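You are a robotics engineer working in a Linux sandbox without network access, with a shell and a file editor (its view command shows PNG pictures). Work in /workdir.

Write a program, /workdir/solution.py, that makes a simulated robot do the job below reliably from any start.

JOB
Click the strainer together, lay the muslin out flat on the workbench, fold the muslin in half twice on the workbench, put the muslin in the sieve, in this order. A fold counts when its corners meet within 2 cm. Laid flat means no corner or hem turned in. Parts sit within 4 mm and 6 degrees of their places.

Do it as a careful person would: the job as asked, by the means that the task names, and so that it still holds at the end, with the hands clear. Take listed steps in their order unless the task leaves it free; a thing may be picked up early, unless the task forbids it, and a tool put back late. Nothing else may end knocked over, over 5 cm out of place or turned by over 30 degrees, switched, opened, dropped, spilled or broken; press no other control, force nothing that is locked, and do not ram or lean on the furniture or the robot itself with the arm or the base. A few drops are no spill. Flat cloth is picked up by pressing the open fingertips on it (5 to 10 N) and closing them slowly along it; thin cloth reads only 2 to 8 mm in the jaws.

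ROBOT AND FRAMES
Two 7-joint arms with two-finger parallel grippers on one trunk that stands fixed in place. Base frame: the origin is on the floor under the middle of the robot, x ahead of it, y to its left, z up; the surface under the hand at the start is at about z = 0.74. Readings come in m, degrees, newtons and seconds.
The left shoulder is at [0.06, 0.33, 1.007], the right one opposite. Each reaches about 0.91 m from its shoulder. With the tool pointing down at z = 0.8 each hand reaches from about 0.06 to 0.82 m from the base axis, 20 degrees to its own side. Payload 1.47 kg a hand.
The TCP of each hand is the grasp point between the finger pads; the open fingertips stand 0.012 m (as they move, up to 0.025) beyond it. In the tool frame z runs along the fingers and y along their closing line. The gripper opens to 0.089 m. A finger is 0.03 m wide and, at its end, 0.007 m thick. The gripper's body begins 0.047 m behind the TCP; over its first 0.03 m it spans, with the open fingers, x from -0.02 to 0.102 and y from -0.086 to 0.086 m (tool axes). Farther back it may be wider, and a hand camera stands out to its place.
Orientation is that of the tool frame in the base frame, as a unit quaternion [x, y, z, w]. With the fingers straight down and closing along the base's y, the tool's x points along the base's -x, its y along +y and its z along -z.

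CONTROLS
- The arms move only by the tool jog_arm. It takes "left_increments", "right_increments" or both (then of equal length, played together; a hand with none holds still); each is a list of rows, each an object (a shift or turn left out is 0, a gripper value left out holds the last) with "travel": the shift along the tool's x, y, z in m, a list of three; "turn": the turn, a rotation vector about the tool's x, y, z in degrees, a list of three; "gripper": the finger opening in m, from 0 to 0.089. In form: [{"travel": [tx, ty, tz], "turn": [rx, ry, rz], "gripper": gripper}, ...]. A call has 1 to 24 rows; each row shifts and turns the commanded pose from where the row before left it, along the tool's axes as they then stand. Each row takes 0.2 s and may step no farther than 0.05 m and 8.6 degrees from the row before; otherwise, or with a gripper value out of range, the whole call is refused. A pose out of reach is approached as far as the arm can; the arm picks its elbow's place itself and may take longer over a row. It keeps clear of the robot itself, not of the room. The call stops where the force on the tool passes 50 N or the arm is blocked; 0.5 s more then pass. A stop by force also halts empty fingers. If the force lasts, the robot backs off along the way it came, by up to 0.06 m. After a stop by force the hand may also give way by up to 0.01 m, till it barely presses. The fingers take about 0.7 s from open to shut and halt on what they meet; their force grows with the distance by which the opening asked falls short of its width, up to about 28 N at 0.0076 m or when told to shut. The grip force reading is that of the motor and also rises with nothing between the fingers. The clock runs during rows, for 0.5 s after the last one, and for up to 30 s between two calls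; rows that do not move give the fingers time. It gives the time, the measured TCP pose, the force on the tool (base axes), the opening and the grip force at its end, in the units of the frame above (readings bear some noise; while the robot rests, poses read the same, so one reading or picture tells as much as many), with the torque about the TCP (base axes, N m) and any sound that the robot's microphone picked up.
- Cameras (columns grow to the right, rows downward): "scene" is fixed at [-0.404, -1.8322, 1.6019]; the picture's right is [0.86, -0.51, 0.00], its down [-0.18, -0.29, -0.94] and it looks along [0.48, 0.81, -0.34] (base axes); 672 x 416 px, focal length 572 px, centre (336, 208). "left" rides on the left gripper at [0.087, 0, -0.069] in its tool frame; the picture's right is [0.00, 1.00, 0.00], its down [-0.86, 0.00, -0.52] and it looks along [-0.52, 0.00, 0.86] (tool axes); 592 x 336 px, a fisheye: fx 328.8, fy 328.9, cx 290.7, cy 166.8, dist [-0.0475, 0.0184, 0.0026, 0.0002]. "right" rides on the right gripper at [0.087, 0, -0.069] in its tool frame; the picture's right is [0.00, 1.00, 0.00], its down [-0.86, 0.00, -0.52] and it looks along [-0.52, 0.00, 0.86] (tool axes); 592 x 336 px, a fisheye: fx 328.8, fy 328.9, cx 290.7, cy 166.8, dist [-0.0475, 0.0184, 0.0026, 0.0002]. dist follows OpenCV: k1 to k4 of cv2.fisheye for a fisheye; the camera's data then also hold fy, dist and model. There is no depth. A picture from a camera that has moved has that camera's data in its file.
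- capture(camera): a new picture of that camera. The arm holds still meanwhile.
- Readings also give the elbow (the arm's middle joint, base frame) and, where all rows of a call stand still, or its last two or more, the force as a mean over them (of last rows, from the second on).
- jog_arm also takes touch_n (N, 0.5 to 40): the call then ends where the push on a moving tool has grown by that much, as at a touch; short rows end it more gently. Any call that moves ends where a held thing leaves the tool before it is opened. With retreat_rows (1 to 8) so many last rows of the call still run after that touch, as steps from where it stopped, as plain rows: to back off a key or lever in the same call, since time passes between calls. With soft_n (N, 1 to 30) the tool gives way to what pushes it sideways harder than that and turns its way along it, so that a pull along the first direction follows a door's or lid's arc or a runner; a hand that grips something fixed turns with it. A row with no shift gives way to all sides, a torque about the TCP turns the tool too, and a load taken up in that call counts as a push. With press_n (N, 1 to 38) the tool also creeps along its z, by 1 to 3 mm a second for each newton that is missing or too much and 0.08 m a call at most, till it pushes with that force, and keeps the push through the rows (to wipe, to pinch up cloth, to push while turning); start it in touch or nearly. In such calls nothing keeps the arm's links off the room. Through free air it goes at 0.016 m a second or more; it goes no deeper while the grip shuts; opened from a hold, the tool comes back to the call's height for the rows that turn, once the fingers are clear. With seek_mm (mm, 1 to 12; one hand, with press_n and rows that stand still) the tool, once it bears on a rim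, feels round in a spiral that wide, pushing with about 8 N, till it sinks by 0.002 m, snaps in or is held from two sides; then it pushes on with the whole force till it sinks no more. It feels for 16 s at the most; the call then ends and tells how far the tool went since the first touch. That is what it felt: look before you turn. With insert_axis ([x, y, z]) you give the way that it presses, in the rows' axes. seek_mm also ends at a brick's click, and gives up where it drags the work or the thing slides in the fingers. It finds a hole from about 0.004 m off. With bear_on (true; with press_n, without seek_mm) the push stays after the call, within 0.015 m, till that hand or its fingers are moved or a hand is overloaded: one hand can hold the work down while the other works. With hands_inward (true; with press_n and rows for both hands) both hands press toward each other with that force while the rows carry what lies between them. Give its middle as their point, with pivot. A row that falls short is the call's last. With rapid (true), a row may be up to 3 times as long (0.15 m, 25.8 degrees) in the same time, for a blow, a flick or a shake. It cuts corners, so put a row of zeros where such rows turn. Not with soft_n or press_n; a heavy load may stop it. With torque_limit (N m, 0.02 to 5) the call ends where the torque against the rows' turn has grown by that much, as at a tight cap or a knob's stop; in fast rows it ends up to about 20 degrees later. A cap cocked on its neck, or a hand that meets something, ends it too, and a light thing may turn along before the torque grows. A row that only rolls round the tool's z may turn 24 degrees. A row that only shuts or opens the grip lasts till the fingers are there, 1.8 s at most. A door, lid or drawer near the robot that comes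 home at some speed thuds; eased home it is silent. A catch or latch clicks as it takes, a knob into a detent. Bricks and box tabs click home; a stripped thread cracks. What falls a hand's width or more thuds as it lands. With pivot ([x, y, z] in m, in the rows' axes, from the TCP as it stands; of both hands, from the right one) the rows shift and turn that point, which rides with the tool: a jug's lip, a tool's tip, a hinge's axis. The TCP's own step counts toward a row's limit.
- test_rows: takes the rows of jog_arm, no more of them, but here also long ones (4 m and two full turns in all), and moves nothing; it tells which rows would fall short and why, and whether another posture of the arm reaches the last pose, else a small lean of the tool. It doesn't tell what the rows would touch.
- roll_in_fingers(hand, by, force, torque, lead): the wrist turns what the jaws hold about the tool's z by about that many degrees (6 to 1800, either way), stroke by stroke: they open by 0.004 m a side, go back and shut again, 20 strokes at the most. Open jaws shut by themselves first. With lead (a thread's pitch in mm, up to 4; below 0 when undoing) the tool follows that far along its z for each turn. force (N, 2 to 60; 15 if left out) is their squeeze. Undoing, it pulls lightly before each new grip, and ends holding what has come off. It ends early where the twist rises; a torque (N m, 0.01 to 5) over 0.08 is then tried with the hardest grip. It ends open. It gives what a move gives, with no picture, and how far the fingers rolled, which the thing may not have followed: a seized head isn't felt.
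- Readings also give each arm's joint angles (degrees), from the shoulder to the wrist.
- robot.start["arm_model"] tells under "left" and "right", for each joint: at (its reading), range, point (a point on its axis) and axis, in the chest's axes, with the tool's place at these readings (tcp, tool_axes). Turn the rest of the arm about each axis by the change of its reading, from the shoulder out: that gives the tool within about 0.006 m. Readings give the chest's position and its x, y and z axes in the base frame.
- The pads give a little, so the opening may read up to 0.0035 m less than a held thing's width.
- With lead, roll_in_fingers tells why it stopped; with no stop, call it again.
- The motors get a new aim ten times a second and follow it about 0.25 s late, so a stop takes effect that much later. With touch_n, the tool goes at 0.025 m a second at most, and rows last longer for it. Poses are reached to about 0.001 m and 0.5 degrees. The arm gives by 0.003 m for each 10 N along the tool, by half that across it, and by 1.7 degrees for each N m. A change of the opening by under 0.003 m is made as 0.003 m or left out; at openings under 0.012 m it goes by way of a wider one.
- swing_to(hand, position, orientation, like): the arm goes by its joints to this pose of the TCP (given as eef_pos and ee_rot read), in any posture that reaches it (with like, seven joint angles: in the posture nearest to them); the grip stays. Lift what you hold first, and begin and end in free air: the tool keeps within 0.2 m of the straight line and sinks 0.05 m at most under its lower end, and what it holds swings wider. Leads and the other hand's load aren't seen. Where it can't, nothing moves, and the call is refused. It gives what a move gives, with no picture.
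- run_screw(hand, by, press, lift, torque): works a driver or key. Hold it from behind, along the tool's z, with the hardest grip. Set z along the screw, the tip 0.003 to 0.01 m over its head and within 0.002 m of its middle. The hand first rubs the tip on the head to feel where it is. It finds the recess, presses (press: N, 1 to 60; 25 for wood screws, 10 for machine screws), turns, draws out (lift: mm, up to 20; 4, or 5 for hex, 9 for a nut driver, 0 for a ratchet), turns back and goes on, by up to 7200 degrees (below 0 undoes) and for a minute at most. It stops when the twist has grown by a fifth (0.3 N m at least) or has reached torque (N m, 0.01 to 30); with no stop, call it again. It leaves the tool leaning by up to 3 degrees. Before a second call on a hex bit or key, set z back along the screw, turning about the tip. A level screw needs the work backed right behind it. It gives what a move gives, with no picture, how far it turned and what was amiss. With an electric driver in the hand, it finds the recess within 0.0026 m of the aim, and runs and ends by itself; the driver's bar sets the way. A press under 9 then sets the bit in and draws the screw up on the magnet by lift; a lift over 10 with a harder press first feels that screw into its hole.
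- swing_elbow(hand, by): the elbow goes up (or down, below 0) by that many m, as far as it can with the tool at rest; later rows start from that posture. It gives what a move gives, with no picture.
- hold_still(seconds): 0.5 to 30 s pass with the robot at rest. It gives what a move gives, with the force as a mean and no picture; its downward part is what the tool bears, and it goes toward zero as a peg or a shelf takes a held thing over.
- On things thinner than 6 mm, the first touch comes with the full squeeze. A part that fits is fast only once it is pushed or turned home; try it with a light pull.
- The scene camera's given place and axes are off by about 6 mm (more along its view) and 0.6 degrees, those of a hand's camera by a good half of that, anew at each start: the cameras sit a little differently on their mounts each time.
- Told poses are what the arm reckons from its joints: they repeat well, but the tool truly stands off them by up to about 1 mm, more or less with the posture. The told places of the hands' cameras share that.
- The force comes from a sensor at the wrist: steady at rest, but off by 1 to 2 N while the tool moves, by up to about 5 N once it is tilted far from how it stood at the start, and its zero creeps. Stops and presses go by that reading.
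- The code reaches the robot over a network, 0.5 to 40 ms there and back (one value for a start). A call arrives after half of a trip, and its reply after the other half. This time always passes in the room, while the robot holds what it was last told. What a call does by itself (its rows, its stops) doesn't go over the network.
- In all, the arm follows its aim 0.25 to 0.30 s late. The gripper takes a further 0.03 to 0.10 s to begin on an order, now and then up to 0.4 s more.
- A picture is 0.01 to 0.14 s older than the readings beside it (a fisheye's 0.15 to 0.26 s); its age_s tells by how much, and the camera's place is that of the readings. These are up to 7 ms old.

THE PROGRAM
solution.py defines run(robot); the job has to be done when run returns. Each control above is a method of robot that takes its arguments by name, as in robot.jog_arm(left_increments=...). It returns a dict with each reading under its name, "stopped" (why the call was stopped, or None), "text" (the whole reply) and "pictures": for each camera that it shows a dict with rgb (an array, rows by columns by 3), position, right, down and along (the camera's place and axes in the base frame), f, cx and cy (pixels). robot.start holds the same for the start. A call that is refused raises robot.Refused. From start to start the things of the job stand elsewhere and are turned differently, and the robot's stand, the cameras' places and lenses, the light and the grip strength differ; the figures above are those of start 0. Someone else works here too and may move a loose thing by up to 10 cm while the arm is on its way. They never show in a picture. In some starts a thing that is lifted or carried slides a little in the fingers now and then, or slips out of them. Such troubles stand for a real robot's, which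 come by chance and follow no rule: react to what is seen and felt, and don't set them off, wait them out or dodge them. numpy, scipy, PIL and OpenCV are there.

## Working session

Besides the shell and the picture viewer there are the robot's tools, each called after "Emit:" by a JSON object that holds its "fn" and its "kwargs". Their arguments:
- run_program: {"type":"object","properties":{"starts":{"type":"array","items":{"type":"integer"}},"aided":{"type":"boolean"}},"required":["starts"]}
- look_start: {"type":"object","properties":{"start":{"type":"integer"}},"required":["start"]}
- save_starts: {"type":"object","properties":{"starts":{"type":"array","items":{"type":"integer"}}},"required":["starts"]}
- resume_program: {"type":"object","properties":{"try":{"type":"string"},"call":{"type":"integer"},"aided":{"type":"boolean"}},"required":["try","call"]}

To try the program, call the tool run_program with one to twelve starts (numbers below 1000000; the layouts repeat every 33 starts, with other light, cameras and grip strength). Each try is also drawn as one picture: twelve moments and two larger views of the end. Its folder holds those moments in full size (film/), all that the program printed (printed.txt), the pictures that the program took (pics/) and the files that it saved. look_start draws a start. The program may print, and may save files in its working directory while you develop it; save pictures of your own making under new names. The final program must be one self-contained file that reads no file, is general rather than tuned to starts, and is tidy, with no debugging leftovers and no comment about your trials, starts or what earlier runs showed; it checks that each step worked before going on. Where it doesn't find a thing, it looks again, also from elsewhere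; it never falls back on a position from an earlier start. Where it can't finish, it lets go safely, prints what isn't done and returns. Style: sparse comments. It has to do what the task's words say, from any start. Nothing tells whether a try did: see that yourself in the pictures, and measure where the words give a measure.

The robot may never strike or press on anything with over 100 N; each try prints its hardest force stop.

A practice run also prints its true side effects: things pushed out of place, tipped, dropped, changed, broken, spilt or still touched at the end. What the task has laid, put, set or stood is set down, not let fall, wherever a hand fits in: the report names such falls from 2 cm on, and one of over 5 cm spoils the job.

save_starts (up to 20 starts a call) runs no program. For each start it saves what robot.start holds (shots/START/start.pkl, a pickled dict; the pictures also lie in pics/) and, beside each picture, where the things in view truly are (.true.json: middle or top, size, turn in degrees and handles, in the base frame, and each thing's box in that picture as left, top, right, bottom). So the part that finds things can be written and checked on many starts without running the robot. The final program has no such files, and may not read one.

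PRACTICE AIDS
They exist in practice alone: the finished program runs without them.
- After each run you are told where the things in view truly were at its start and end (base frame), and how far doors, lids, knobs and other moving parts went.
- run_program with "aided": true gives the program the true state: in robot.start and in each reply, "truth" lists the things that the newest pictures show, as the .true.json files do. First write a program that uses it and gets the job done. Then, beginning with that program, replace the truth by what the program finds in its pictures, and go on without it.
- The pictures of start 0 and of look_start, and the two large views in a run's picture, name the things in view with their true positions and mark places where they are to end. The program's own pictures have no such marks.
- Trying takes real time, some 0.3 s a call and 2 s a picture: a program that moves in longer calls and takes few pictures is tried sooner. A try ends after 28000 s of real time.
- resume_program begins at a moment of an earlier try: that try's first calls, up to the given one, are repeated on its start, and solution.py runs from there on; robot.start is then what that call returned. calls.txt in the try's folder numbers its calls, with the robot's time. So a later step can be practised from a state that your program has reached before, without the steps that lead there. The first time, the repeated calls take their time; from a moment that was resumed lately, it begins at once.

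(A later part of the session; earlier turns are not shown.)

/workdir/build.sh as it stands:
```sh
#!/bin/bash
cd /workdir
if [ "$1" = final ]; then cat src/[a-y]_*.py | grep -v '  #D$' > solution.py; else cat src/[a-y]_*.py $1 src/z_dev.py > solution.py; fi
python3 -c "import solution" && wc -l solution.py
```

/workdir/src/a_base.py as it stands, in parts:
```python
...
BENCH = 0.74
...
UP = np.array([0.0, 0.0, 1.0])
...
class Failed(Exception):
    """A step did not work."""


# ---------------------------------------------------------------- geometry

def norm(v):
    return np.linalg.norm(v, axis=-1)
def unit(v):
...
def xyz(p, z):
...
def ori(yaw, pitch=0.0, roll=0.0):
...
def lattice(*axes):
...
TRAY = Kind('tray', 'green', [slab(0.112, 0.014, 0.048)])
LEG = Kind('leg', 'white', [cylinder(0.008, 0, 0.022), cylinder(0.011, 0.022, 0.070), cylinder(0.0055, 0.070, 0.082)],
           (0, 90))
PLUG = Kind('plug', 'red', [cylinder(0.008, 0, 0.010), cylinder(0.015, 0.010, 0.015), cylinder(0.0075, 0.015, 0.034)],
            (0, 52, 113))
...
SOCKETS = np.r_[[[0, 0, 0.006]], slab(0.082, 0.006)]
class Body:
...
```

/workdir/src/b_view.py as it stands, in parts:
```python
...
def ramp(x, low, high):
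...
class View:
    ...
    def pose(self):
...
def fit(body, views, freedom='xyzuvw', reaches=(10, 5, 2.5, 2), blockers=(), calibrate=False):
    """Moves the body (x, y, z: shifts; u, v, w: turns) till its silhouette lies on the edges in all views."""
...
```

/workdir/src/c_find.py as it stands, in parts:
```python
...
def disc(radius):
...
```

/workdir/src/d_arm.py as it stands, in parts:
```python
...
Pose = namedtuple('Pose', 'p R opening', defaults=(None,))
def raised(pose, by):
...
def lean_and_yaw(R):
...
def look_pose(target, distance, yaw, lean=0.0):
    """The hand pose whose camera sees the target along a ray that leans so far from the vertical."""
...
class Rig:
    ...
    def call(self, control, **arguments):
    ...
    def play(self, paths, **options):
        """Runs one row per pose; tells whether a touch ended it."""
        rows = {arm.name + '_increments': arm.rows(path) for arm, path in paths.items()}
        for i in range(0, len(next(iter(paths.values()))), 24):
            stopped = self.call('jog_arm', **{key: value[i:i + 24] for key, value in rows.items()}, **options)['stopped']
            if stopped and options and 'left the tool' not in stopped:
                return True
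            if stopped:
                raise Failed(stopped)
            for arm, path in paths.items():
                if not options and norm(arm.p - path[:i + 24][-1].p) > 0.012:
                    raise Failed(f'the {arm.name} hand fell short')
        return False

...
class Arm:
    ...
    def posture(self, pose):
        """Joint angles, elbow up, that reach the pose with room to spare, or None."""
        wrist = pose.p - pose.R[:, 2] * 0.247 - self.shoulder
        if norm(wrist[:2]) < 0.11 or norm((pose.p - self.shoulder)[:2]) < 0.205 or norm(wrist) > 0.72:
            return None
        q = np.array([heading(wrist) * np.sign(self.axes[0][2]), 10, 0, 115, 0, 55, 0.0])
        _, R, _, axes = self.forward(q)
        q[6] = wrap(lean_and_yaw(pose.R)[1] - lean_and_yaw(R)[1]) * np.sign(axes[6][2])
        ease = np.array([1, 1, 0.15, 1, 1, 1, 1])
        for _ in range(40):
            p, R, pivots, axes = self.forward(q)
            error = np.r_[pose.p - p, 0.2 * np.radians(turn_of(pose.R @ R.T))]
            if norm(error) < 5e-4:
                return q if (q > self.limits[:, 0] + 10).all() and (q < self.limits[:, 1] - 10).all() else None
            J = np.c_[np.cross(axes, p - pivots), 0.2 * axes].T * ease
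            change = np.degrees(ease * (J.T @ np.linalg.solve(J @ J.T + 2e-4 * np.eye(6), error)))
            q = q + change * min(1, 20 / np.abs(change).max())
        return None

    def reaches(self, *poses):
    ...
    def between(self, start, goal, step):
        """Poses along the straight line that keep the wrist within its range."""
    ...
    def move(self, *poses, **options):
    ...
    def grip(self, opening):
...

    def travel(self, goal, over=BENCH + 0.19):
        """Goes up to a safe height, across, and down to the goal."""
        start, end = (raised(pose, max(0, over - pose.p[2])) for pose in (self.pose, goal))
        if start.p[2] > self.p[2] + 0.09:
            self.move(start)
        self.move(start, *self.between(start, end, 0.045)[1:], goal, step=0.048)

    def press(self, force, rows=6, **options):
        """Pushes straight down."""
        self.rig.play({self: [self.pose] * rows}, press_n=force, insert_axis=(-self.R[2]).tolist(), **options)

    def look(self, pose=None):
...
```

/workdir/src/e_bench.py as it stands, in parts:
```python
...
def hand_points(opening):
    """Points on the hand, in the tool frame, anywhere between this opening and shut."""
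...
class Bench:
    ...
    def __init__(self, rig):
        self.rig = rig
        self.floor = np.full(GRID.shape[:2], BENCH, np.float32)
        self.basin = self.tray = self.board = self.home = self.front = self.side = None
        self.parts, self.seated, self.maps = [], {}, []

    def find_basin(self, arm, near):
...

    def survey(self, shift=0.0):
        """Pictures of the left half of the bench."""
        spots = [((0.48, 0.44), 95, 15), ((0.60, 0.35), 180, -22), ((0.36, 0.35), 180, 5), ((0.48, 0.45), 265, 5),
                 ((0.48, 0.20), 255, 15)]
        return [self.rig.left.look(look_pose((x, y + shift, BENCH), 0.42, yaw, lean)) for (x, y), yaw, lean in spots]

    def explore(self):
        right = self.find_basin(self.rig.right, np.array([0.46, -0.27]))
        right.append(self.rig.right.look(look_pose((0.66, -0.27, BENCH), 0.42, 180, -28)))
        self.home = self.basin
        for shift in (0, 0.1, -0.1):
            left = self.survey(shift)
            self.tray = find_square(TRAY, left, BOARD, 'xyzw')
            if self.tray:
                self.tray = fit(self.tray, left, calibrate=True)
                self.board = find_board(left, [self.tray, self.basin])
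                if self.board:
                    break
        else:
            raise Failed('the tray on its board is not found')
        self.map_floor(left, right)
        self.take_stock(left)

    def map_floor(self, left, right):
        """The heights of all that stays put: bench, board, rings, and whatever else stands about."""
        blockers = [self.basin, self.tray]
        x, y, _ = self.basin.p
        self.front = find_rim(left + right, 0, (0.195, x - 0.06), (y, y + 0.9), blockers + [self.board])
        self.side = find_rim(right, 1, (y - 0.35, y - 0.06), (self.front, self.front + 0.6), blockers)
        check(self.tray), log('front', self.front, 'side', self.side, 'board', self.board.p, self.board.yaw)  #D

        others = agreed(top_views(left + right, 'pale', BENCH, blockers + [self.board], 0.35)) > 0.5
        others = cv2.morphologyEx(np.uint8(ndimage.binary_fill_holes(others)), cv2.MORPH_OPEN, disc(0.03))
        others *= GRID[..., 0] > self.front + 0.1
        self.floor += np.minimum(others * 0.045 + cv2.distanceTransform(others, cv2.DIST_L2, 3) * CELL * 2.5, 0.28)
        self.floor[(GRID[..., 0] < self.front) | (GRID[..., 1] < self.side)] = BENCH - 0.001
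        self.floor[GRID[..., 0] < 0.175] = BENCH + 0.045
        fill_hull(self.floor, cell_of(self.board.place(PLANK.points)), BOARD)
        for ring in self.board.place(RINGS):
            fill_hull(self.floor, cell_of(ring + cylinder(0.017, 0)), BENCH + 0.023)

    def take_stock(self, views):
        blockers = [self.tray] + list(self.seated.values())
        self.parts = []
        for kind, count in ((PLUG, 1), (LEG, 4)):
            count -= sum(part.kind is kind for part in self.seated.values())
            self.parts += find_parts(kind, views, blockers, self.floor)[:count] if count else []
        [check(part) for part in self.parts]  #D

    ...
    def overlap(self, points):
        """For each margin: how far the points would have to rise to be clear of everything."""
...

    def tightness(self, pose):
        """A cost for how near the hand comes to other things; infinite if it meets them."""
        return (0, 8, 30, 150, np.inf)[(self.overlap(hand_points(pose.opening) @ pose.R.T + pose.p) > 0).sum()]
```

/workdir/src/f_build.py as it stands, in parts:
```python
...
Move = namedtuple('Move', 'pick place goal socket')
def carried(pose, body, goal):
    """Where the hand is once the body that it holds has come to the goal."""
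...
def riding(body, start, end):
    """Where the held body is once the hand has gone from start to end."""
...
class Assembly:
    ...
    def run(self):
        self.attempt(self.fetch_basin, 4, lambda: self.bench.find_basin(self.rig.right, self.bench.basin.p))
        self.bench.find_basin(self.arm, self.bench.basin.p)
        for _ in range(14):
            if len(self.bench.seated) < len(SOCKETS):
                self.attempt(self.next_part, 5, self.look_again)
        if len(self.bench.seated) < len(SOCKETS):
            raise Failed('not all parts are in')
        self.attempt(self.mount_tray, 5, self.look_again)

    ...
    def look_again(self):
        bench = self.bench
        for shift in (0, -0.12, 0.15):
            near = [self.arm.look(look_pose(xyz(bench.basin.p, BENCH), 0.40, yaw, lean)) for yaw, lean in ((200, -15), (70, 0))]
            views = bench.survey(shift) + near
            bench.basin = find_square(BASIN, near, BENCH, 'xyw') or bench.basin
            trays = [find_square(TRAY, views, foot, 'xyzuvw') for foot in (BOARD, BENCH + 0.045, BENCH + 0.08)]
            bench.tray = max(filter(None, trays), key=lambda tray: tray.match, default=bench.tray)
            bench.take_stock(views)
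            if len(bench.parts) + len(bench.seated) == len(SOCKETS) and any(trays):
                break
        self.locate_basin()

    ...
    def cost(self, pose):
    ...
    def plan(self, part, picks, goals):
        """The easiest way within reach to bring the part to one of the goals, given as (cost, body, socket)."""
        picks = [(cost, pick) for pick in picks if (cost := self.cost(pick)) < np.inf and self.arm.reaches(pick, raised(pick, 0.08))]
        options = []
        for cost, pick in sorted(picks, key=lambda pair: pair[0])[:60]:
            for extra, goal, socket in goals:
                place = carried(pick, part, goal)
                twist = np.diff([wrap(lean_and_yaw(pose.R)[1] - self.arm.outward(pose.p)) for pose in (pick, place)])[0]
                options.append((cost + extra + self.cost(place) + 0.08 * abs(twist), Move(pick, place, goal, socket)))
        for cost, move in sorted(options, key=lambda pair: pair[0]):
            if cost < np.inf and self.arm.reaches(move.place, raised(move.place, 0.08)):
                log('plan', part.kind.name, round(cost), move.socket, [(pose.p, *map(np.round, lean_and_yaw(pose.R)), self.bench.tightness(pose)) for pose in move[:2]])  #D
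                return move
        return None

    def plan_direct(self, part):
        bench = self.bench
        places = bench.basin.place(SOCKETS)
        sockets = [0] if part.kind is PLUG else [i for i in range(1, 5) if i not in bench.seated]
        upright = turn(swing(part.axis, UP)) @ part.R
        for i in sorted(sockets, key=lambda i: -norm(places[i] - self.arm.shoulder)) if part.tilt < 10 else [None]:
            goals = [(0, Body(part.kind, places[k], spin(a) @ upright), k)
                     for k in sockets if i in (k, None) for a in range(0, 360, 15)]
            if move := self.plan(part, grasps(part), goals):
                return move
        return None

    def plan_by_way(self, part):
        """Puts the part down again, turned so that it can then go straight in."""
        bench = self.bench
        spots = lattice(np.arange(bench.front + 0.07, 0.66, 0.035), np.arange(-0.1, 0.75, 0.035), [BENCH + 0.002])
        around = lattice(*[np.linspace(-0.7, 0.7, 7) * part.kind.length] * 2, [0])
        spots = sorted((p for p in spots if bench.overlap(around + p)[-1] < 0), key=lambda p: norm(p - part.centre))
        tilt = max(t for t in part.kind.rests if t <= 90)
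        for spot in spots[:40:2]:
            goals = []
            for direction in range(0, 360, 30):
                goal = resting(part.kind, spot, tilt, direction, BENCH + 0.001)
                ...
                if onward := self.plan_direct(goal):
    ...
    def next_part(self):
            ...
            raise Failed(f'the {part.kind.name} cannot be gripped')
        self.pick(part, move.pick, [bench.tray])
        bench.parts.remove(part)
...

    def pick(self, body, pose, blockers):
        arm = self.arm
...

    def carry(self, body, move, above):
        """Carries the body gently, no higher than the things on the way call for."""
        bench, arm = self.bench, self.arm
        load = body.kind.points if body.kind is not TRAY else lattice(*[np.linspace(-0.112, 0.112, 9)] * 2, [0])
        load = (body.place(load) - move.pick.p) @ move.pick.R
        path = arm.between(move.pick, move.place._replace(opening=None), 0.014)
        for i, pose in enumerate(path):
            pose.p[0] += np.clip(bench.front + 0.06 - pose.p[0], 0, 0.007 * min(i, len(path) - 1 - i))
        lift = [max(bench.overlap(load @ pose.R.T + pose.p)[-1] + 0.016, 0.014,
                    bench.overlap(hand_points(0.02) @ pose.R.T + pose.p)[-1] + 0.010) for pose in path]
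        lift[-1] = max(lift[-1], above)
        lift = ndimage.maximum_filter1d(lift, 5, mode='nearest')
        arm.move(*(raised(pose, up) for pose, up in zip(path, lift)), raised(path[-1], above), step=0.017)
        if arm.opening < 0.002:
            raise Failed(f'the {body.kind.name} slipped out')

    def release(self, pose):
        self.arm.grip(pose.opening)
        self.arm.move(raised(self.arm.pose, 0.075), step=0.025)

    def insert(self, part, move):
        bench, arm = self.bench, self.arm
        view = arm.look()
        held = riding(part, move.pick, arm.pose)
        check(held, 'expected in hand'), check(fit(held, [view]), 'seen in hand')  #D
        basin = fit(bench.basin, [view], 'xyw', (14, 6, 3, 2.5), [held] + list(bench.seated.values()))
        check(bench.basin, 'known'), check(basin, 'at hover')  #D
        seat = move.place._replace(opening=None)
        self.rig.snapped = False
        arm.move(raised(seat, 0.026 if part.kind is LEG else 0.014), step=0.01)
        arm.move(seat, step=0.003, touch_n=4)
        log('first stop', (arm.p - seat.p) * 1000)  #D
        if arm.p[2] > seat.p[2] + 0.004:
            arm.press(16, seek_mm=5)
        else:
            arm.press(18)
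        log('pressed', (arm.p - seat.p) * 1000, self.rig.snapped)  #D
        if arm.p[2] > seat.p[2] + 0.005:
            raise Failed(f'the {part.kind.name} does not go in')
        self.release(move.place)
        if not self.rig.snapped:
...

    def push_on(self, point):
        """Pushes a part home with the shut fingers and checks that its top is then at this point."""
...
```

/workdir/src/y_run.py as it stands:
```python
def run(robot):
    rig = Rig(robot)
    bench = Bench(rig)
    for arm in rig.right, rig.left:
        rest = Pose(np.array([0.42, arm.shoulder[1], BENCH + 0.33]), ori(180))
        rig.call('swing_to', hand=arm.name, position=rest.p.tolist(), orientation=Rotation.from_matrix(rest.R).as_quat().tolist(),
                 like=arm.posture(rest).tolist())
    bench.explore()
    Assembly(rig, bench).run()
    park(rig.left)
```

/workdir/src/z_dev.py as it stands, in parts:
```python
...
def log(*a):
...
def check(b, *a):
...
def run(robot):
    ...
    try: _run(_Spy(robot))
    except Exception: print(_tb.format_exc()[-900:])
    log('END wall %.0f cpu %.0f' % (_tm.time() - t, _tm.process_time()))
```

```bash
cd /workdir && cat > ed.py <<'E'
import sys
def rep(f,a,b,n=1):
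    f='/workdir/src/'+f; s=open(f).read()
    assert s.count(a)>=1 and (n==0 or s.count(a)==n),(f,a[:60],s.count(a))
    open(f,'w').write(s.replace(a,b))
def block(f,a,z,b):
    """replace from the start of a up to the start of z"""
    f='/workdir/src/'+f; s=open(f).read(); assert s.count(a)==1,(a,s.count(a)); i=s.index(a); j=s.index(z,i+1) if z else len(s)
    open(f,'w').write(s[:i]+b+s[j:])
E
python3 - <<'E'
from ed import *
rep('d_arm.py',"return q if (q > self.limits[:, 0] + 10).all() and (q < self.limits[:, 1] - 10).all() else None",
"return q if (np.minimum(q - self.limits[:, 0], self.limits[:, 1] - q) > [10, 10, 10, 4, 10, 10, 10]).all() else None")
block('d_arm.py',"    def travel(self","    def press(",'''    def swing_to(self, pose):
        posture = self.posture(pose)
        self.rig.call('swing_to', hand=self.name, position=pose.p.tolist(),
                      orientation=Rotation.from_matrix(pose.R).as_quat().tolist(),
                      **({} if posture is None else {'like': posture.tolist()}))

    def unwind(self):
        """Brings the arm, high up, into its plain elbow-up posture."""
        rest = Pose(np.array([0.42, self.shoulder[1], BENCH + 0.33]), ori(180))
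        if self.p[2] < BENCH + 0.22:
            self.move(Pose(xyz(self.p * 0.8 + rest.p * 0.2, BENCH + 0.26), self.R))
        self.swing_to(rest)

    def travel(self, goal, over=BENCH + 0.19):
        """Goes up to a safe height, across, and down to the goal."""
        for last in (False, True):
            start, end = (raised(pose, max(0, over - pose.p[2])) for pose in (self.pose, goal))
            try:
                if start.p[2] > self.p[2] + 0.09:
                    self.move(start)
                return self.move(start, *self.between(start, end, 0.045)[1:], goal, step=0.048)
            except Short:
                if last:
                    raise
                self.move(raised(self.pose, max(0, over - 0.04 - self.p[2])))
                self.unwind()

''')
rep('d_arm.py',"raise Failed(f'the {arm.name} hand fell short')","raise Short(f'the {arm.name} hand fell short')")
rep('a_base.py','''    """A step did not work."""
''','''    """A step did not work."""


class Short(Failed):
    """An arm did not get where it was sent."""
''')
block('e_bench.py',"    def survey(","    def explore(",'''    def survey(self, shift=0.0):
        """Pictures of the left half of the bench."""
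        spots = [((0.42, 0.14), 265, 5), ((0.60, 0.26), 265, 0), ((0.42, 0.44), 270, 0), ((0.58, 0.58), 270, -5),
                 ((0.62, 0.38), 180, -22), ((0.38, 0.36), 180, 5), ((0.48, 0.44), 95, 15)]
        return [self.rig.left.look(look_pose((x, y + shift, BENCH), 0.46, yaw, lean)) for (x, y), yaw, lean in spots]

''')
rep('e_bench.py',"        self.parts, self.seated, self.maps = [], {}, []\n",'''        self.parts, self.filled, self.maps = [], set(), []

    @property
    def seated(self):
        return [Body(LEG if i else PLUG, self.basin.place(SOCKETS[i]), np.eye(3)) for i in self.filled]
''')
rep('e_bench.py',"list(self.seated.values())","self.seated",2)
rep('e_bench.py',"self.seated.values()","self.seated")
rep('e_bench.py',"""        others = cv2.morphologyEx(np.uint8(ndimage.binary_fill_holes(others)), cv2.MORPH_OPEN, disc(0.03))
""","""        others = np.uint8(ndimage.binary_fill_holes(others))
        others &= cv2.dilate(cv2.erode(others, disc(0.03)), disc(0.07))
""")
rep('f_build.py',"len(self.bench.seated)","len(self.bench.filled)",2)
rep('f_build.py',"len(bench.seated)","len(bench.filled)")
rep('f_build.py',"i not in bench.seated","i not in bench.filled")
rep('f_build.py',"""                log('plan', part.kind.name, round(cost), move.socket, [(pose.p, *map(np.round, lean_and_yaw(pose.R)), self.bench.tightness(pose)) for pose in move[:2]])  #D
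""","")
block('f_build.py',"    def plan_by_way(","        tilt = max(t",'''    def plan_by_way(self, part):
        """Puts the part down again, turned so that it can then go straight in."""
''')
rep('f_build.py',"for spot in spots[:40:2]:","for spot in self.bench.free_spots(part.centre, 0.7 * part.kind.length)[:40:2]:")
rep('e_bench.py',"    def tightness(",'''    def free_spots(self, near, half):
        spots = lattice(np.arange(self.front + 0.09, 0.66, 0.035), np.arange(-0.1, 0.75, 0.035), [BENCH + 0.002])
        around = lattice(*[np.linspace(-half, half, 7)] * 2, [0])
        return sorted((p for p in spots if self.overlap(around + p)[-1] < 0), key=lambda p: norm(p - near))

    def tightness(''')
block('f_build.py',"        self.pick(part, move.pick, [bench.tray])","    def pick(",'''        log('plan', part.kind.name, move.socket, [(pose.p, *map(np.round, lean_and_yaw(pose.R)), self.bench.tightness(pose)) for pose in move[:2]])  #D
        self.pick(part, move.pick, [bench.tray])
        bench.parts.remove(part)
        if move.socket is None:
            self.set_down(part, move)
            bench.parts.append(move.goal)
        elif not self.insert(part, move):
            self.set_aside(part, move)
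            raise Failed(f'the {part.kind.name} did not go in')

''')
block('f_build.py',"    def carry(","    def push_on(",'''    def carry(self, body, move, above):
        """Carries the body gently: low, round tall things, and away from the edge of the bench."""
        bench, arm = self.bench, self.arm
        load = body.kind.points if body.kind is not TRAY else lattice(*[np.linspace(-0.112, 0.112, 9)] * 2, [0])
        load = np.r_[(body.place(load) - move.pick.p) @ move.pick.R, hand_points(0.02)]
        straight = arm.between(move.pick, move.place._replace(opening=None), 0.012)
        sideways = np.cross(UP, unit(move.place.p - move.pick.p))
        phase = np.linspace(0, np.pi, len(straight))
        ways = []
        for bow, skew in lattice(np.linspace(-0.15, 0.15, 11), np.linspace(-0.06, 0.06, 5)):
            aside = bow * np.sin(phase) + skew * np.sin(2 * phase)
            path = [pose._replace(p=pose.p + sideways * by) for pose, by in zip(straight, aside)]
            lift = np.array([max(bench.overlap(load @ pose.R.T + pose.p)[2] + 0.014, 0.012) for pose in path])
            places = np.array([pose.p for pose in path])
            brink = 1 + 6 * ramp(bench.front - places[:, 0], -0.16, -0.02) + 50 * ramp(bench.front - places[:, 0], -0.04, 0)
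            lift[-1] = max(lift[-1], above)
            lift = ndimage.maximum_filter1d(lift, 5, mode='nearest')
            ways.append((((lift + 0.01) * brink)[1:] @ norm(np.diff(places, axis=0)), list(map(raised, path, lift))))
        ways.sort(key=lambda way: way[0])
        path = next((path for _, path in ways if arm.reaches(*path[2:-2:2])), ways[0][1])
        log('carry', [(pose.p * 1000).round().astype(int).tolist() for pose in path[::4]])  #D
        arm.move(*path, raised(straight[-1], above), step=0.018)
        if arm.opening < 0.001:
            raise Failed(f'the {body.kind.name} slipped out')

    def release(self, pose):
        self.arm.grip(pose.opening)
        self.arm.move(raised(self.arm.pose, 0.075), step=0.025)

    def set_down(self, body, move):
        self.carry(body, move, 0.012)
        self.arm.move(raised(move.place, -0.004)._replace(opening=None), step=0.002, touch_n=2.5)
        self.release(move.place)

    def set_aside(self, part, move):
        """Takes the part away from its socket and stands it on the bench."""
        self.arm.move(raised(move.place, 0.036)._replace(opening=None), step=0.01)
        goal = part
        for spot in self.bench.free_spots(np.array([0.55, 0.4, BENCH]), 0.035)[::-1]:
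            place = carried(move.place, move.goal, Body(part.kind, xyz(spot, BENCH), move.goal.R))
            if self.cost(place) < np.inf and self.arm.reaches(place, raised(place, 0.08)):
                goal = riding(move.goal, move.place, place)
        self.set_down(move.goal, Move(move.place, carried(move.place, move.goal, goal), goal, None))

    def insert(self, part, move):
        """Clicks the held part into its socket; False if it is still in the hand."""
        bench, arm = self.bench, self.arm
        self.carry(part, move, 0.036)
        basin = fit(bench.basin, [arm.look()], 'xyw', (14, 6, 3, 2.5), [riding(part, move.pick, arm.pose)] + bench.seated)
        check(bench.basin, 'known'), check(basin, 'at hover'), check(riding(part, move.pick, arm.pose), 'in hand')  #D
        shift = basin.place(SOCKETS[move.socket]) - move.goal.p
        if basin.match < 0.4 or norm(shift) > 0.012:
            return False
        bench.basin = basin
        seat = Pose(move.place.p + shift, move.place.R)
        self.rig.snapped = False
        arm.move(raised(seat, 0.026 if part.kind is LEG else 0.016), step=0.01)
        arm.move(seat, step=0.003, touch_n=4)
        log('first stop', (arm.p - seat.p) * 1000)  #D
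        if arm.p[2] > seat.p[2] + 0.005:
            arm.press(9, 8)
            log('light press', (arm.p - seat.p) * 1000, self.rig.snapped)  #D
        if arm.p[2] > seat.p[2] + 0.005 and not self.rig.snapped:
            arm.press(16, seek_mm=5)
        elif not self.rig.snapped:
            arm.press(18)
        log('pressed', (arm.p - seat.p) * 1000, self.rig.snapped)  #D
        if arm.p[2] > seat.p[2] + 0.005 and not self.rig.snapped:
            return False
        self.release(move.place)
        if not self.rig.snapped:
            self.push_on(move.goal.place([0, 0, part.kind.length]) + xyz(arm.p - move.place.p, 0))
        bench.filled.add(move.socket)
        return True

''')
rep('f_build.py',"for i in sorted(sockets, key=lambda i: -norm(places[i] - self.arm.shoulder)) if","for i in sorted(sockets, key=lambda i: places[i] @ [0.3, 1, 0]) if")
block('y_run.py',"        rest = Pose","    bench.explore()","        arm.unwind()\n")
E
./build.sh
```

```text
1231 solution.py
```

Emit:
{"fn": "run_program", "kwargs": {"starts": [1,7,4,12,20,18,29,5], "aided": true}}

```text
start 1: the program ran to its end; ended at 563 s after 347 calls; force stops 0; side effects: none; picture: runs/035_start1/film.png
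truly, at the start (base frame, m): catch basin middle [0.469, -0.304, 0.758], turned -96.0 degrees; mesh tray middle [0.634, 0.439, 0.773], turned -116.0 degrees; drain plug middle [0.452, 0.494, 0.757], turned -83.0 degrees; stand leg middle [0.47, 0.183, 0.751], turned 1.0 degrees; stand leg middle [0.445, 0.366, 0.79], turned 139.0 degrees; stand leg middle [0.527, 0.235, 0.79], turned 96.0 degrees; stand leg middle [0.361, 0.265, 0.781], turned 112.0 degrees; muslin middle [0.71, -0.287, 0.76], its own corners [[0.803, -0.225, 0.741], [0.767, -0.337, 0.741], [0.716, -0.437, 0.758], [0.59, -0.216, 0.763]], 34% lying open; workbench top [0.73, 0.3, 0.74], turned -90.0 degrees; sieve top [0.634, 0.439, 0.767], turned -116.0 degrees; strainer board middle [0.555, 0.355, 0.751], turned -90.0 degrees
truly, at the end (base frame, m): catch basin middle [0.466, 0.031, 0.758], turned -91.0 degrees; mesh tray middle [0.466, 0.03, 0.84], turned 179.0 degrees; drain plug middle [0.466, 0.031, 0.763], turned -147.0 degrees; stand leg middle [0.385, 0.114, 0.787], turned 93.0 degrees; stand leg middle [0.383, -0.05, 0.787], turned 51.0 degrees; stand leg middle [0.547, -0.052, 0.787], turned 81.0 degrees; muslin middle [0.71, -0.287, 0.759], its own corners [[0.803, -0.225, 0.741], [0.767, -0.337, 0.741], [0.716, -0.437, 0.758], [0.576, -0.213, 0.742]], 35% lying open; workbench top [0.73, 0.3, 0.74], turned -90.0 degrees; sieve top [0.466, 0.03, 0.835], turned -91.0 degrees; strainer board middle [0.555, 0.355, 0.751], turned -90.0 degrees
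trying again: the left hand fell short
trying again: the left hand fell short

start 7: the program ran to its end; ended at 471 s after 289 calls; force stops 0; side effects: none; picture: runs/035_start7/film.png
truly, at the start (base frame, m): catch basin middle [0.373, -0.278, 0.758], turned -96.0 degrees; mesh tray middle [0.542, 0.324, 0.773], turned -176.0 degrees; drain plug middle [0.372, 0.362, 0.766], turned 169.0 degrees; stand leg middle [0.347, 0.491, 0.79], turned -60.0 degrees; stand leg middle [0.313, 0.399, 0.79], turned -170.0 degrees; stand leg middle [0.281, 0.35, 0.79], turned -53.0 degrees; stand leg middle [0.336, 0.25, 0.79], turned 113.0 degrees; muslin middle [0.611, -0.288, 0.76], its own corners [[0.703, -0.225, 0.741], [0.667, -0.337, 0.741], [0.616, -0.435, 0.761], [0.49, -0.223, 0.759]], 33% lying open; workbench top [0.63, 0.3, 0.74], turned -90.0 degrees; sieve top [0.542, 0.324, 0.767], turned -176.0 degrees; strainer board middle [0.451, 0.353, 0.751], turned -99.0 degrees; strainer leaflet middle [0.808, 0.068, 0.873], turned -90.0 degrees
truly, at the end (base frame, m): catch basin middle [0.367, 0.031, 0.758], turned -90.0 degrees; mesh tray middle [0.367, 0.03, 0.84], turned -180.0 degrees; drain plug middle [0.367, 0.03, 0.763], turned 124.0 degrees; stand leg middle [0.284, 0.112, 0.787], turned 125.0 degrees; stand leg middle [0.449, -0.051, 0.787], turned -101.0 degrees; stand leg middle [0.285, -0.052, 0.787], turned 68.0 degrees; muslin middle [0.61, -0.287, 0.76], its own corners [[0.703, -0.225, 0.741], [0.667, -0.337, 0.741], [0.616, -0.435, 0.761], [0.479, -0.221, 0.746]], 34% lying open; workbench top [0.63, 0.3, 0.74], turned -90.0 degrees; sieve top [0.367, 0.03, 0.835], turned -90.0 degrees; strainer board middle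 [0.451, 0.353, 0.751], turned -99.0 degrees
trying again: the leg is not where it was seen
trying again: stopped in row 12 (left hand): the held thing left the tool; the commanded pose is now the measured one

start 4: the program ran to its end; ended at 381 s after 223 calls; force stops 0; side effects: none; picture: runs/035_start4/film.png
truly, at the start (base frame, m): catch basin middle [0.531, -0.37, 0.758], turned -89.0 degrees; mesh tray middle [0.63, 0.178, 0.769], turned 90.0 degrees; drain plug middle [0.639, 0.405, 0.766], turned -168.0 degrees; stand leg middle [0.408, 0.336, 0.781], turned 8.0 degrees; stand leg middle [0.683, 0.32, 0.79], turned -39.0 degrees; stand leg middle [0.464, 0.242, 0.79], turned -170.0 degrees; stand leg middle [0.464, 0.476, 0.751], turned -178.0 degrees; muslin middle [0.761, -0.337, 0.761], its own corners [[0.853, -0.275, 0.741], [0.817, -0.387, 0.741], [0.765, -0.486, 0.76], [0.639, -0.264, 0.755]], 34% lying open; sieve top [0.63, 0.178, 0.764], turned 90.0 degrees
truly, at the end (base frame, m): catch basin middle [0.515, -0.017, 0.758], turned -89.0 degrees; mesh tray middle [0.624, 0.215, 0.769], turned 91.0 degrees; drain plug middle [0.531, 0.512, 0.753], turned -122.0 degrees; stand leg middle [0.583, -0.055, 0.786], turned -33.0 degrees; stand leg middle [0.685, 0.404, 0.76], turned -5.0 degrees; stand leg middle [0.435, -0.101, 0.787], turned 160.0 degrees; stand leg middle [0.464, 0.476, 0.751], turned -178.0 degrees; muslin middle [0.76, -0.336, 0.759], its own corners [[0.853, -0.275, 0.741], [0.817, -0.387, 0.741], [0.763, -0.485, 0.763], [0.632, -0.246, 0.747]], 36% lying open; sieve top [0.624, 0.215, 0.764], turned 91.0 degrees; strainer board middle [0.605, 0.307, 0.751], turned -90.0 degrees; strainer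 leaflet middle [0.97, 0.031, 0.873], turned -101.0 degrees
trying again: the left hand fell short
trying again: the plug did not go in
trying again: the left hand fell short
   Assembly(rig, bench).run()
    ~~~~~~~~~~~~~~~~~~~~~~~~^^
  File "solution.py", line 889, in run
    self.attempt(self.next_part, 5, self.look_again)
    ~~~~~~~~~~~~^^^^^^^^^^^^^^^^^^^^^^^^^^^^^^^^^^^^
  File "solution.py", line 902, in attempt
    let_go(self.rig)
    ~~~~~~^^^^^^^^^^
  File "solution.py", line 1178, in let_go
    arm.move(raised(arm.pose, 0.08), step=0.02)
    ~~~~~~~~^^^^^^^^^^^^^^^^^^^^^^^^^^^^^^^^^^^
  File "solution.py", line 663, in move
    return self.rig.go({self: poses}, **options)
           ~~~~~~~~~~~^^^^^^^^^^^^^^^^^^^^^^^^^^
  File "solution.py", line 575, in go
    return self.play({arm: path[1:] for arm, path in paths.items()}, **options)
           ~~~~~~~~~^^^^^^^^^^^^^^^^^^^^^^^^^^^^^^^^^^^^^^^^^^^^^^^^^^^^^^^^^^^
  File "solution.py", line 564, in play
    raise Short(f'the {arm.name} hand fell short')
<run_path>.Short: the left hand fell short

start 12: the program ran to its end; ended at 611 s after 314 calls; force stops 0; side effects: none; picture: runs/035_start12/film.png
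truly, at the start (base frame, m): catch basin middle [0.419, -0.261, 0.758], turned -84.0 degrees; mesh tray middle [0.564, 0.269, 0.769], turned -99.0 degrees; drain plug middle [0.293, 0.352, 0.753], turned 94.0 degrees; stand leg middle [0.425, 0.453, 0.79], turned 41.0 degrees; stand leg middle [0.473, 0.457, 0.79], turned -19.0 degrees; stand leg middle [0.373, 0.542, 0.781], turned 126.0 degrees; stand leg middle [0.375, 0.43, 0.79], turned -6.0 degrees; muslin middle [0.661, -0.238, 0.759], its own corners [[0.753, -0.175, 0.741], [0.717, -0.287, 0.741], [0.668, -0.389, 0.752], [0.53, -0.171, 0.742]], 35% lying open; workbench top [0.68, 0.35, 0.74], turned -90.0 degrees; sieve top [0.564, 0.269, 0.764], turned -99.0 degrees; strainer board middle [0.505, 0.405, 0.751], turned -90.0 degrees
truly, at the end (base frame, m): catch basin middle [0.423, 0.031, 0.758], turned -90.0 degrees; mesh tray middle [0.564, 0.269, 0.769], turned -99.0 degrees; drain plug middle [0.293, 0.352, 0.753], turned 94.0 degrees; stand leg middle [0.505, -0.051, 0.787], turned -19.0 degrees; stand leg middle [0.426, 0.356, 0.76], turned 175.0 degrees; stand leg middle [0.341, 0.113, 0.787], turned 51.0 degrees; stand leg middle [0.341, -0.051, 0.787], turned -82.0 degrees; muslin middle [0.661, -0.237, 0.759], its own corners [[0.753, -0.175, 0.741], [0.717, -0.287, 0.741], [0.668, -0.389, 0.752], [0.532, -0.167, 0.742]], 35% lying open; strainer board middle [0.505, 0.405, 0.751], turned -90.0 degrees
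trying again: stopped in row 9 (left hand): the held thing left the tool; the commanded pose is now the measured one
trying again: no further part is seen within reach
trying again: no further part is seen within reach
trying again: no further part is seen within reach
trying again: no further part is seen within reach
Traceback (most recent call last):
  File "solution.py", line 1229, in run
    try: _run(_Spy(robot))
         ~~~~^^^^^^^^^^^^^
  File "solution.py", line 1187, in run
    Assembly(rig, bench).run()
    ~~~~~~~~~~~~~~~~~~~~~~~~^^
  File "solution.py", line 889, in run
    self.attempt(self.next_part, 5, self.look_again)
    ~~~~~~~~~~~~^^^^^^^^^^^^^^^^^^^^^^^^^^^^^^^^^^^^
  File "solution.py", line 897, in attempt
    return step()
  File "solution.py", line 991, in next_part
    raise Failed('no further part is seen within reach')
<run_path>.Failed: no further part is seen within reach

start 20: the program ran to its end; ended at 600 s after 375 calls; force stops 0; side effects: strain basin on the floor; strain leg1 on the floor; strain leg3 on the floor; picture: runs/035_start20/film.png
truly, at the start (base frame, m): catch basin middle [0.528, -0.315, 0.758], turned -92.0 degrees; mesh tray middle [0.685, 0.409, 0.769], turned -74.0 degrees; drain plug middle [0.537, 0.164, 0.753], turned -61.0 degrees; stand leg middle [0.523, 0.433, 0.79], turned -82.0 degrees; stand leg middle [0.616, 0.232, 0.79], turned -37.0 degrees; stand leg middle [0.405, 0.278, 0.751], turned -91.0 degrees; stand leg middle [0.414, 0.329, 0.781], turned 92.0 degrees; muslin middle [0.761, -0.337, 0.76], its own corners [[0.853, -0.275, 0.741], [0.817, -0.387, 0.741], [0.765, -0.486, 0.759], [0.64, -0.275, 0.759]], 33% lying open; workbench top [0.78, 0.25, 0.74],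 turned -90.0 degrees; sieve top [0.685, 0.409, 0.764], turned -74.0 degrees
truly, at the end (base frame, m): catch basin middle [-0.082, 0.43, 0.047], turned -62.0 degrees; mesh tray middle [0.696, 0.436, 0.769], turned -77.0 degrees; drain plug middle [0.483, 0.223, 0.753], turned 64.0 degrees; stand leg middle [0.542, 0.564, 0.751], turned 43.0 degrees; stand leg middle [0.032, 0.392, 0.04], turned -82.0 degrees; stand leg middle [0.397, 0.332, 0.751], turned 83.0 degrees; muslin middle [0.761, -0.337, 0.759], its own corners [[0.853, -0.275, 0.741], [0.817, -0.387, 0.741], [0.765, -0.486, 0.759], [0.628, -0.274, 0.742]], 34% lying open; workbench top [0.78, 0.25, 0.74], turned -90.0 degrees; sieve top [0.696, 0.435, 0.764], turned -77.0 degrees; strainer board middle [0.627, 0.355, 0.751], turned -95.0 degrees
trying again: stopped in row 12 (left hand): the held thing left the tool; the commanded pose is now the measured one
trying again: the left hand fell short
trying again: the left hand fell short
trying again: the leg did not go in
Traceback (most recent call last):
  File "solution.py", line 1229, in run
    try: _run(_Spy(robot))
         ~~~~^^^^^^^^^^^^^
  File "solution.py", line 1187, in run
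    Assembly(rig, bench).run()
    ~~~~~~~~~~~~~~~~~~~~~~~~^^
  File "solution.py", line 889, in run
    self.attempt(self.next_part, 5, self.look_again)
    ~~~~~~~~~~~~^^^^^^^^^^^^^^^^^^^^^^^^^^^^^^^^^^^^
  File "solution.py", line 897, in attempt
    return step()
  File "solution.py", line 1000, in next_part
    raise Failed(f'the {part.kind.name} cannot be gripped')
<run_path>.Failed: the plug cannot be gripped

start 18: the program ran to its end; ended at 721 s after 440 calls; force stops 0; side effects: strain leg0 on the floor; picture: runs/035_start18/film.png
truly, at the start (base frame, m): catch basin middle [0.517, -0.324, 0.758], turned -87.0 degrees; mesh tray middle [0.683, 0.333, 0.773], turned -84.0 degrees; drain plug middle [0.46, 0.353, 0.766], turned -125.0 degrees; stand leg middle [0.4, 0.287, 0.751], turned 95.0 degrees; stand leg middle [0.533, 0.351, 0.79], turned -51.0 degrees; stand leg middle [0.518, 0.294, 0.79], turned 28.0 degrees; stand leg middle [0.588, 0.066, 0.781], turned -146.0 degrees; muslin middle [0.761, -0.338, 0.759], its own corners [[0.853, -0.275, 0.741], [0.817, -0.387, 0.741], [0.768, -0.489, 0.752], [0.63, -0.271, 0.742]], 35% lying open; workbench top [0.78, 0.25, 0.74], turned -90.0 degrees; sieve top [0.683, 0.333, 0.767], turned -84.0 degrees; strainer board middle [0.623, 0.327, 0.751], turned -84.0 degrees
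truly, at the end (base frame, m): catch basin middle [0.584, 0.548, 0.767], turned -124.0 degrees; mesh tray middle [0.902, 0.54, 0.764], turned -157.0 degrees; drain plug middle [0.603, 0.566, 0.767], turned 134.0 degrees; stand leg middle [0.304, 0.435, 0.011], turned 110.0 degrees; stand leg middle [0.605, 0.434, 0.796], turned -143.0 degrees; stand leg middle [0.47, 0.526, 0.796], turned -56.0 degrees; stand leg middle [0.602, 0.194, 0.751], turned -167.0 degrees; muslin middle [0.761, -0.337, 0.759], its own corners [[0.853, -0.275, 0.741], [0.817, -0.387, 0.741], [0.768, -0.489, 0.752], [0.63, -0.271, 0.742]], 35% lying open; sieve top [0.902, 0.54, 0.758], turned -157.0 degrees; strainer board middle [0.538, 0.488, 0.751], turned -104.0 degrees
trying again: the leg is not where it was seen
trying again: the left hand fell short
trying again: the left hand fell short
trying again: the left hand fell short
trying again: the leg did not go in
Traceback (most recent call last):
  File "solution.py", line 1229, in run
    try: _run(_Spy(robot))
         ~~~~^^^^^^^^^^^^^
  File "solution.py", line 1187, in run
    Assembly(rig, bench).run()
    ~~~~~~~~~~~~~~~~~~~~~~~~^^
  File "solution.py", line 889, in run
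    self.attempt(self.next_part, 5, self.look_again)
    ~~~~~~~~~~~~^^^^^^^^^^^^^^^^^^^^^^^^^^^^^^^^^^^^
  File "solution.py", line 897, in attempt
    return step()
  File "solution.py", line 1009, in next_part
    raise Failed(f'the {part.kind.name} did not go in')
<run_path>.Failed: the leg did not go in

start 29: the program ran to its end; ended at 616 s after 305 calls; force stops 0; side effects: none; picture: runs/035_start29/film.png
truly, at the start (base frame, m): catch basin middle [0.38, -0.236, 0.758], turned -92.0 degrees; mesh tray middle [0.536, 0.461, 0.769], turned 104.0 degrees; drain plug middle [0.281, 0.359, 0.756], turned -101.0 degrees; stand leg middle [0.597, 0.32, 0.79], turned 98.0 degrees; stand leg middle [0.27, 0.268, 0.751], turned 99.0 degrees; stand leg middle [0.357, 0.303, 0.79], turned 36.0 degrees; stand leg middle [0.352, 0.366, 0.79], turned 85.0 degrees; muslin middle [0.612, -0.287, 0.759], its own corners [[0.702, -0.224, 0.741], [0.667, -0.337, 0.741], [0.617, -0.439, 0.751], [0.491, -0.205, 0.756]], 34% lying open; workbench top [0.63, 0.3, 0.74], turned -90.0 degrees; sieve top [0.536, 0.461, 0.764], turned 104.0 degrees; strainer board middle [0.48, 0.379, 0.751], turned -78.0 degrees; strainer leaflet middle [0.83, 0.132, 0.873], turned -92.0 degrees
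truly, at the end (base frame, m): catch basin middle [0.362, 0.031, 0.758], turned -90.0 degrees; mesh tray middle [0.536, 0.461, 0.769], turned 104.0 degrees; drain plug middle [0.281, 0.359, 0.756], turned -101.0 degrees; stand leg middle [0.443, -0.051, 0.787], turned 53.0 degrees; stand leg middle [0.27, 0.268, 0.751], turned 99.0 degrees; stand leg middle [0.281, 0.114, 0.787], turned -9.0 degrees; stand leg middle [0.279, -0.05, 0.787], turned 24.0 degrees; muslin middle [0.611, -0.286, 0.759], its own corners [[0.702, -0.224, 0.741], [0.667, -0.337, 0.741], [0.617, -0.439, 0.751], [0.483, -0.194, 0.741]], 36% lying open; workbench top [0.63, 0.3, 0.74], turned -90.0 degrees; sieve top [0.536, 0.461, 0.764], turned 104.0 degrees; strainer board middle [0.48, 0.379, 0.751], turned -78.0 degrees
trying again: the leg is not where it was seen
trying again: no further part is seen within reach
trying again: no further part is seen within reach
trying again: no further part is seen within reach
trying again: no further part is seen within reach
Traceback (most recent call last):
  File "solution.py", line 1229, in run
    try: _run(_Spy(robot))
         ~~~~^^^^^^^^^^^^^
  File "solution.py", line 1187, in run
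    Assembly(rig, bench).run()
    ~~~~~~~~~~~~~~~~~~~~~~~~^^
  File "solution.py", line 889, in run
    self.attempt(self.next_part, 5, self.look_again)
    ~~~~~~~~~~~~^^^^^^^^^^^^^^^^^^^^^^^^^^^^^^^^^^^^
  File "solution.py", line 897, in attempt
    return step()
  File "solution.py", line 991, in next_part
    raise Failed('no further part is seen within reach')
<run_path>.Failed: no further part is seen within reach

start 5: the program ran to its end; ended at 729 s after 389 calls; force stops 0; side effects: none; picture: runs/035_start5/film.png
truly, at the start (base frame, m): catch basin middle [0.466, -0.306, 0.758], turned -91.0 degrees; mesh tray middle [0.662, 0.263, 0.773], turned 0.0 degrees; drain plug middle [0.455, 0.305, 0.766], turned -113.0 degrees; stand leg middle [0.41, 0.242, 0.79], turned -180.0 degrees; stand leg middle [0.513, 0.135, 0.751], turned -163.0 degrees; stand leg middle [0.392, 0.119, 0.751], turned -4.0 degrees; stand leg middle [0.457, 0.444, 0.781], turned 143.0 degrees; muslin middle [0.711, -0.338, 0.759], its own corners [[0.803, -0.275, 0.741], [0.767, -0.387, 0.741], [0.718, -0.489, 0.753], [0.58, -0.271, 0.742]], 34% lying open; workbench top [0.73, 0.25, 0.74], turned -90.0 degrees; sieve top [0.662, 0.263, 0.767], turned 0.0 degrees; strainer board middle [0.579, 0.303, 0.751], turned -90.0 degrees
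truly, at the end (base frame, m): catch basin middle [0.468, 0.029, 0.758], turned -90.0 degrees; mesh tray middle [0.662, 0.279, 0.773], turned -6.0 degrees; drain plug middle [0.468, 0.029, 0.763], turned -164.0 degrees; stand leg middle [0.386, -0.054, 0.787], turned 129.0 degrees; stand leg middle [0.542, 0.173, 0.751], turned 42.0 degrees; stand leg middle [0.385, 0.11, 0.787], turned 58.0 degrees; stand leg middle [0.55, -0.053, 0.787], turned 63.0 degrees; muslin middle [0.711, -0.337, 0.759], its own corners [[0.803, -0.275, 0.741], [0.767, -0.387, 0.741], [0.718, -0.489, 0.753], [0.58, -0.271, 0.742]], 35% lying open; sieve top [0.662, 0.279, 0.767], turned -6.0 degrees; strainer board middle [0.584, 0.328, 0.751], turned -96.0 degrees
trying again: the plug is not where it was seen
trying again: the leg did not go in
trying again: no further part is seen within reach
trying again: no further part is seen within reach
trying again: no further part is seen within reach
trying again: no further part is seen within reach
Traceback (most recent call last):
  File "solution.py", line 1229, in run
    try: _run(_Spy(robot))
         ~~~~^^^^^^^^^^^^^
  File "solution.py", line 1187, in run
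    Assembly(rig, bench).run()
    ~~~~~~~~~~~~~~~~~~~~~~~~^^
  File "solution.py", line 889, in run
    self.attempt(self.next_part, 5, self.look_again)
    ~~~~~~~~~~~~^^^^^^^^^^^^^^^^^^^^^^^^^^^^^^^^^^^^
  File "solution.py", line 897, in attempt
    return step()
  File "solution.py", line 991, in next_part
    raise Failed('no further part is seen within reach')
<run_path>.Failed: no further part is seen within reach
```

```bash
cd /workdir && sed -i "s/except Exception: print(_tb.format_exc()\[-900:\])/except Exception as e: log(_tb.format_exc()); _print('EXC', repr(e))/" src/z_dev.py && grep -h '!!' runs/035_*/log.txt | grep -v "\['heard: [a-z, ]*'\]" | grep -v 'first touch' | cut -c1-260 | head -30; grep -B6 -m2 'fell short' runs/035_start1/log.txt | cut -c1-250
```

```text
 195.9 #118 !! ['stopped in row 9 (left hand): the held thing left the tool; the commanded pose is now the measured one']
 345.6 #207 !! ['left hand out of reach, approached as far as the arm can: row 4 (row 4: joint 1 at its end (1 is at the shoulder); short by 0.032 m and 2.0 degrees)']
 527.1 #327 !! ['left hand out of reach, approached as far as the arm can: row 4 (row 4: joint 1 at its end (1 is at the shoulder); short by 0.03 m and 2.0 degrees)']
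 150.2 #94 !! ['stopped in row 12 (left hand): the held thing left the tool; the commanded pose is now the measured one']
 311.5 #193 !! ['left hand out of reach, approached as far as the arm can: row 4 (row 4: joint 1 at its end (1 is at the shoulder); short by 0.016 m and 1.0 degrees)']
 492.1 #305 !! ["left hand out of reach, approached as far as the arm can: row 16 (row 16: the arm would meet the robot's body; short by 0.009 m and 2.0 degrees)"]
 376.4 #220 !! ['left hand out of reach, approached as far as the arm can: row 22 (row 22: joint 1 at its end (1 is at the shoulder); short by 0.008 m and 1.0 degrees)']
 381.0 #223 !! ['left hand out of reach, approached as far as the arm can: row 3 (row 3: joint 1 at its end (1 is at the shoulder); short by 0.014 m and 0.0 degrees)']
 330.8 #201 !! ['stopped in row 12 (left hand): the held thing left the tool; the commanded pose is now the measured one']
 366.5 #214    . l [ 0.4609 -0.0748  0.9462] [-10  48  79  92 -48  81  74] F [-0.1, 0.1, 0.1] g 0.0301 0.2 
 369.0 #215    . l [0.4629 0.0346 0.8986] [-32  36  79 114 -40  65 118] F [-0.3, -0.1, 0.0] g 0.0 22.5 
 372.0 #216    . l [0.464  0.0353 0.8589] [-29  39  74 116 -44  61 120] F [-0.6, 0.7, 0.7] g 0.0 22.7 {'touch_n': 4}
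 373.7 #217    . l [0.4652 0.0334 0.859 ] [-29  39  74 116 -44  60 120] F [-3.8, 5.4, 21.5] g 0.0 21.8 {'press_n': 22}
 373.7 #217 push_on True 0.000741360134997926 False
 374.7 #218    . l [0.4622 0.0374 0.9062] [-34  35  81 114 -39  65 118] F [-0.2, 0.4, -0.3] g 0.0 22.6 
 374.7 #218 PRINT trying again: the left hand fell short
--
 456.6 #278    . l [0.5767 0.0312 0.9495] [ 10  28  26  85 -13  70 -53] F [-0.2, 0.3, -0.4] g 0.0301 0.0 
 461.7 #279    . l [0.4675 0.0323 0.8977] [ 25  11  12 116  -3  53  92] F [-0.1, 0.2, -0.1] g 0.0 23.0 
 464.7 #280    . l [0.4686 0.0329 0.8598] [ 25  15  11 118  -4  48  92] F [-0.4, 0.4, 0.7] g 0.0 22.6 {'touch_n': 4}
 466.4 #281    . l [0.4712 0.0311 0.8596] [ 25  15  11 118  -4  48  92] F [-5.9, 3.8, 22.8] g 0.0 22.4 {'press_n': 22}
 466.4 #281 push_on True 0.001341360134997971 False
 467.5 #282    . l [0.4659 0.0343 0.9052] [ 25  10  11 115  -3  56  92] F [0.2, 0.6, -0.2] g 0.0 22.9 
 467.5 #282 PRINT trying again: the left hand fell short
```

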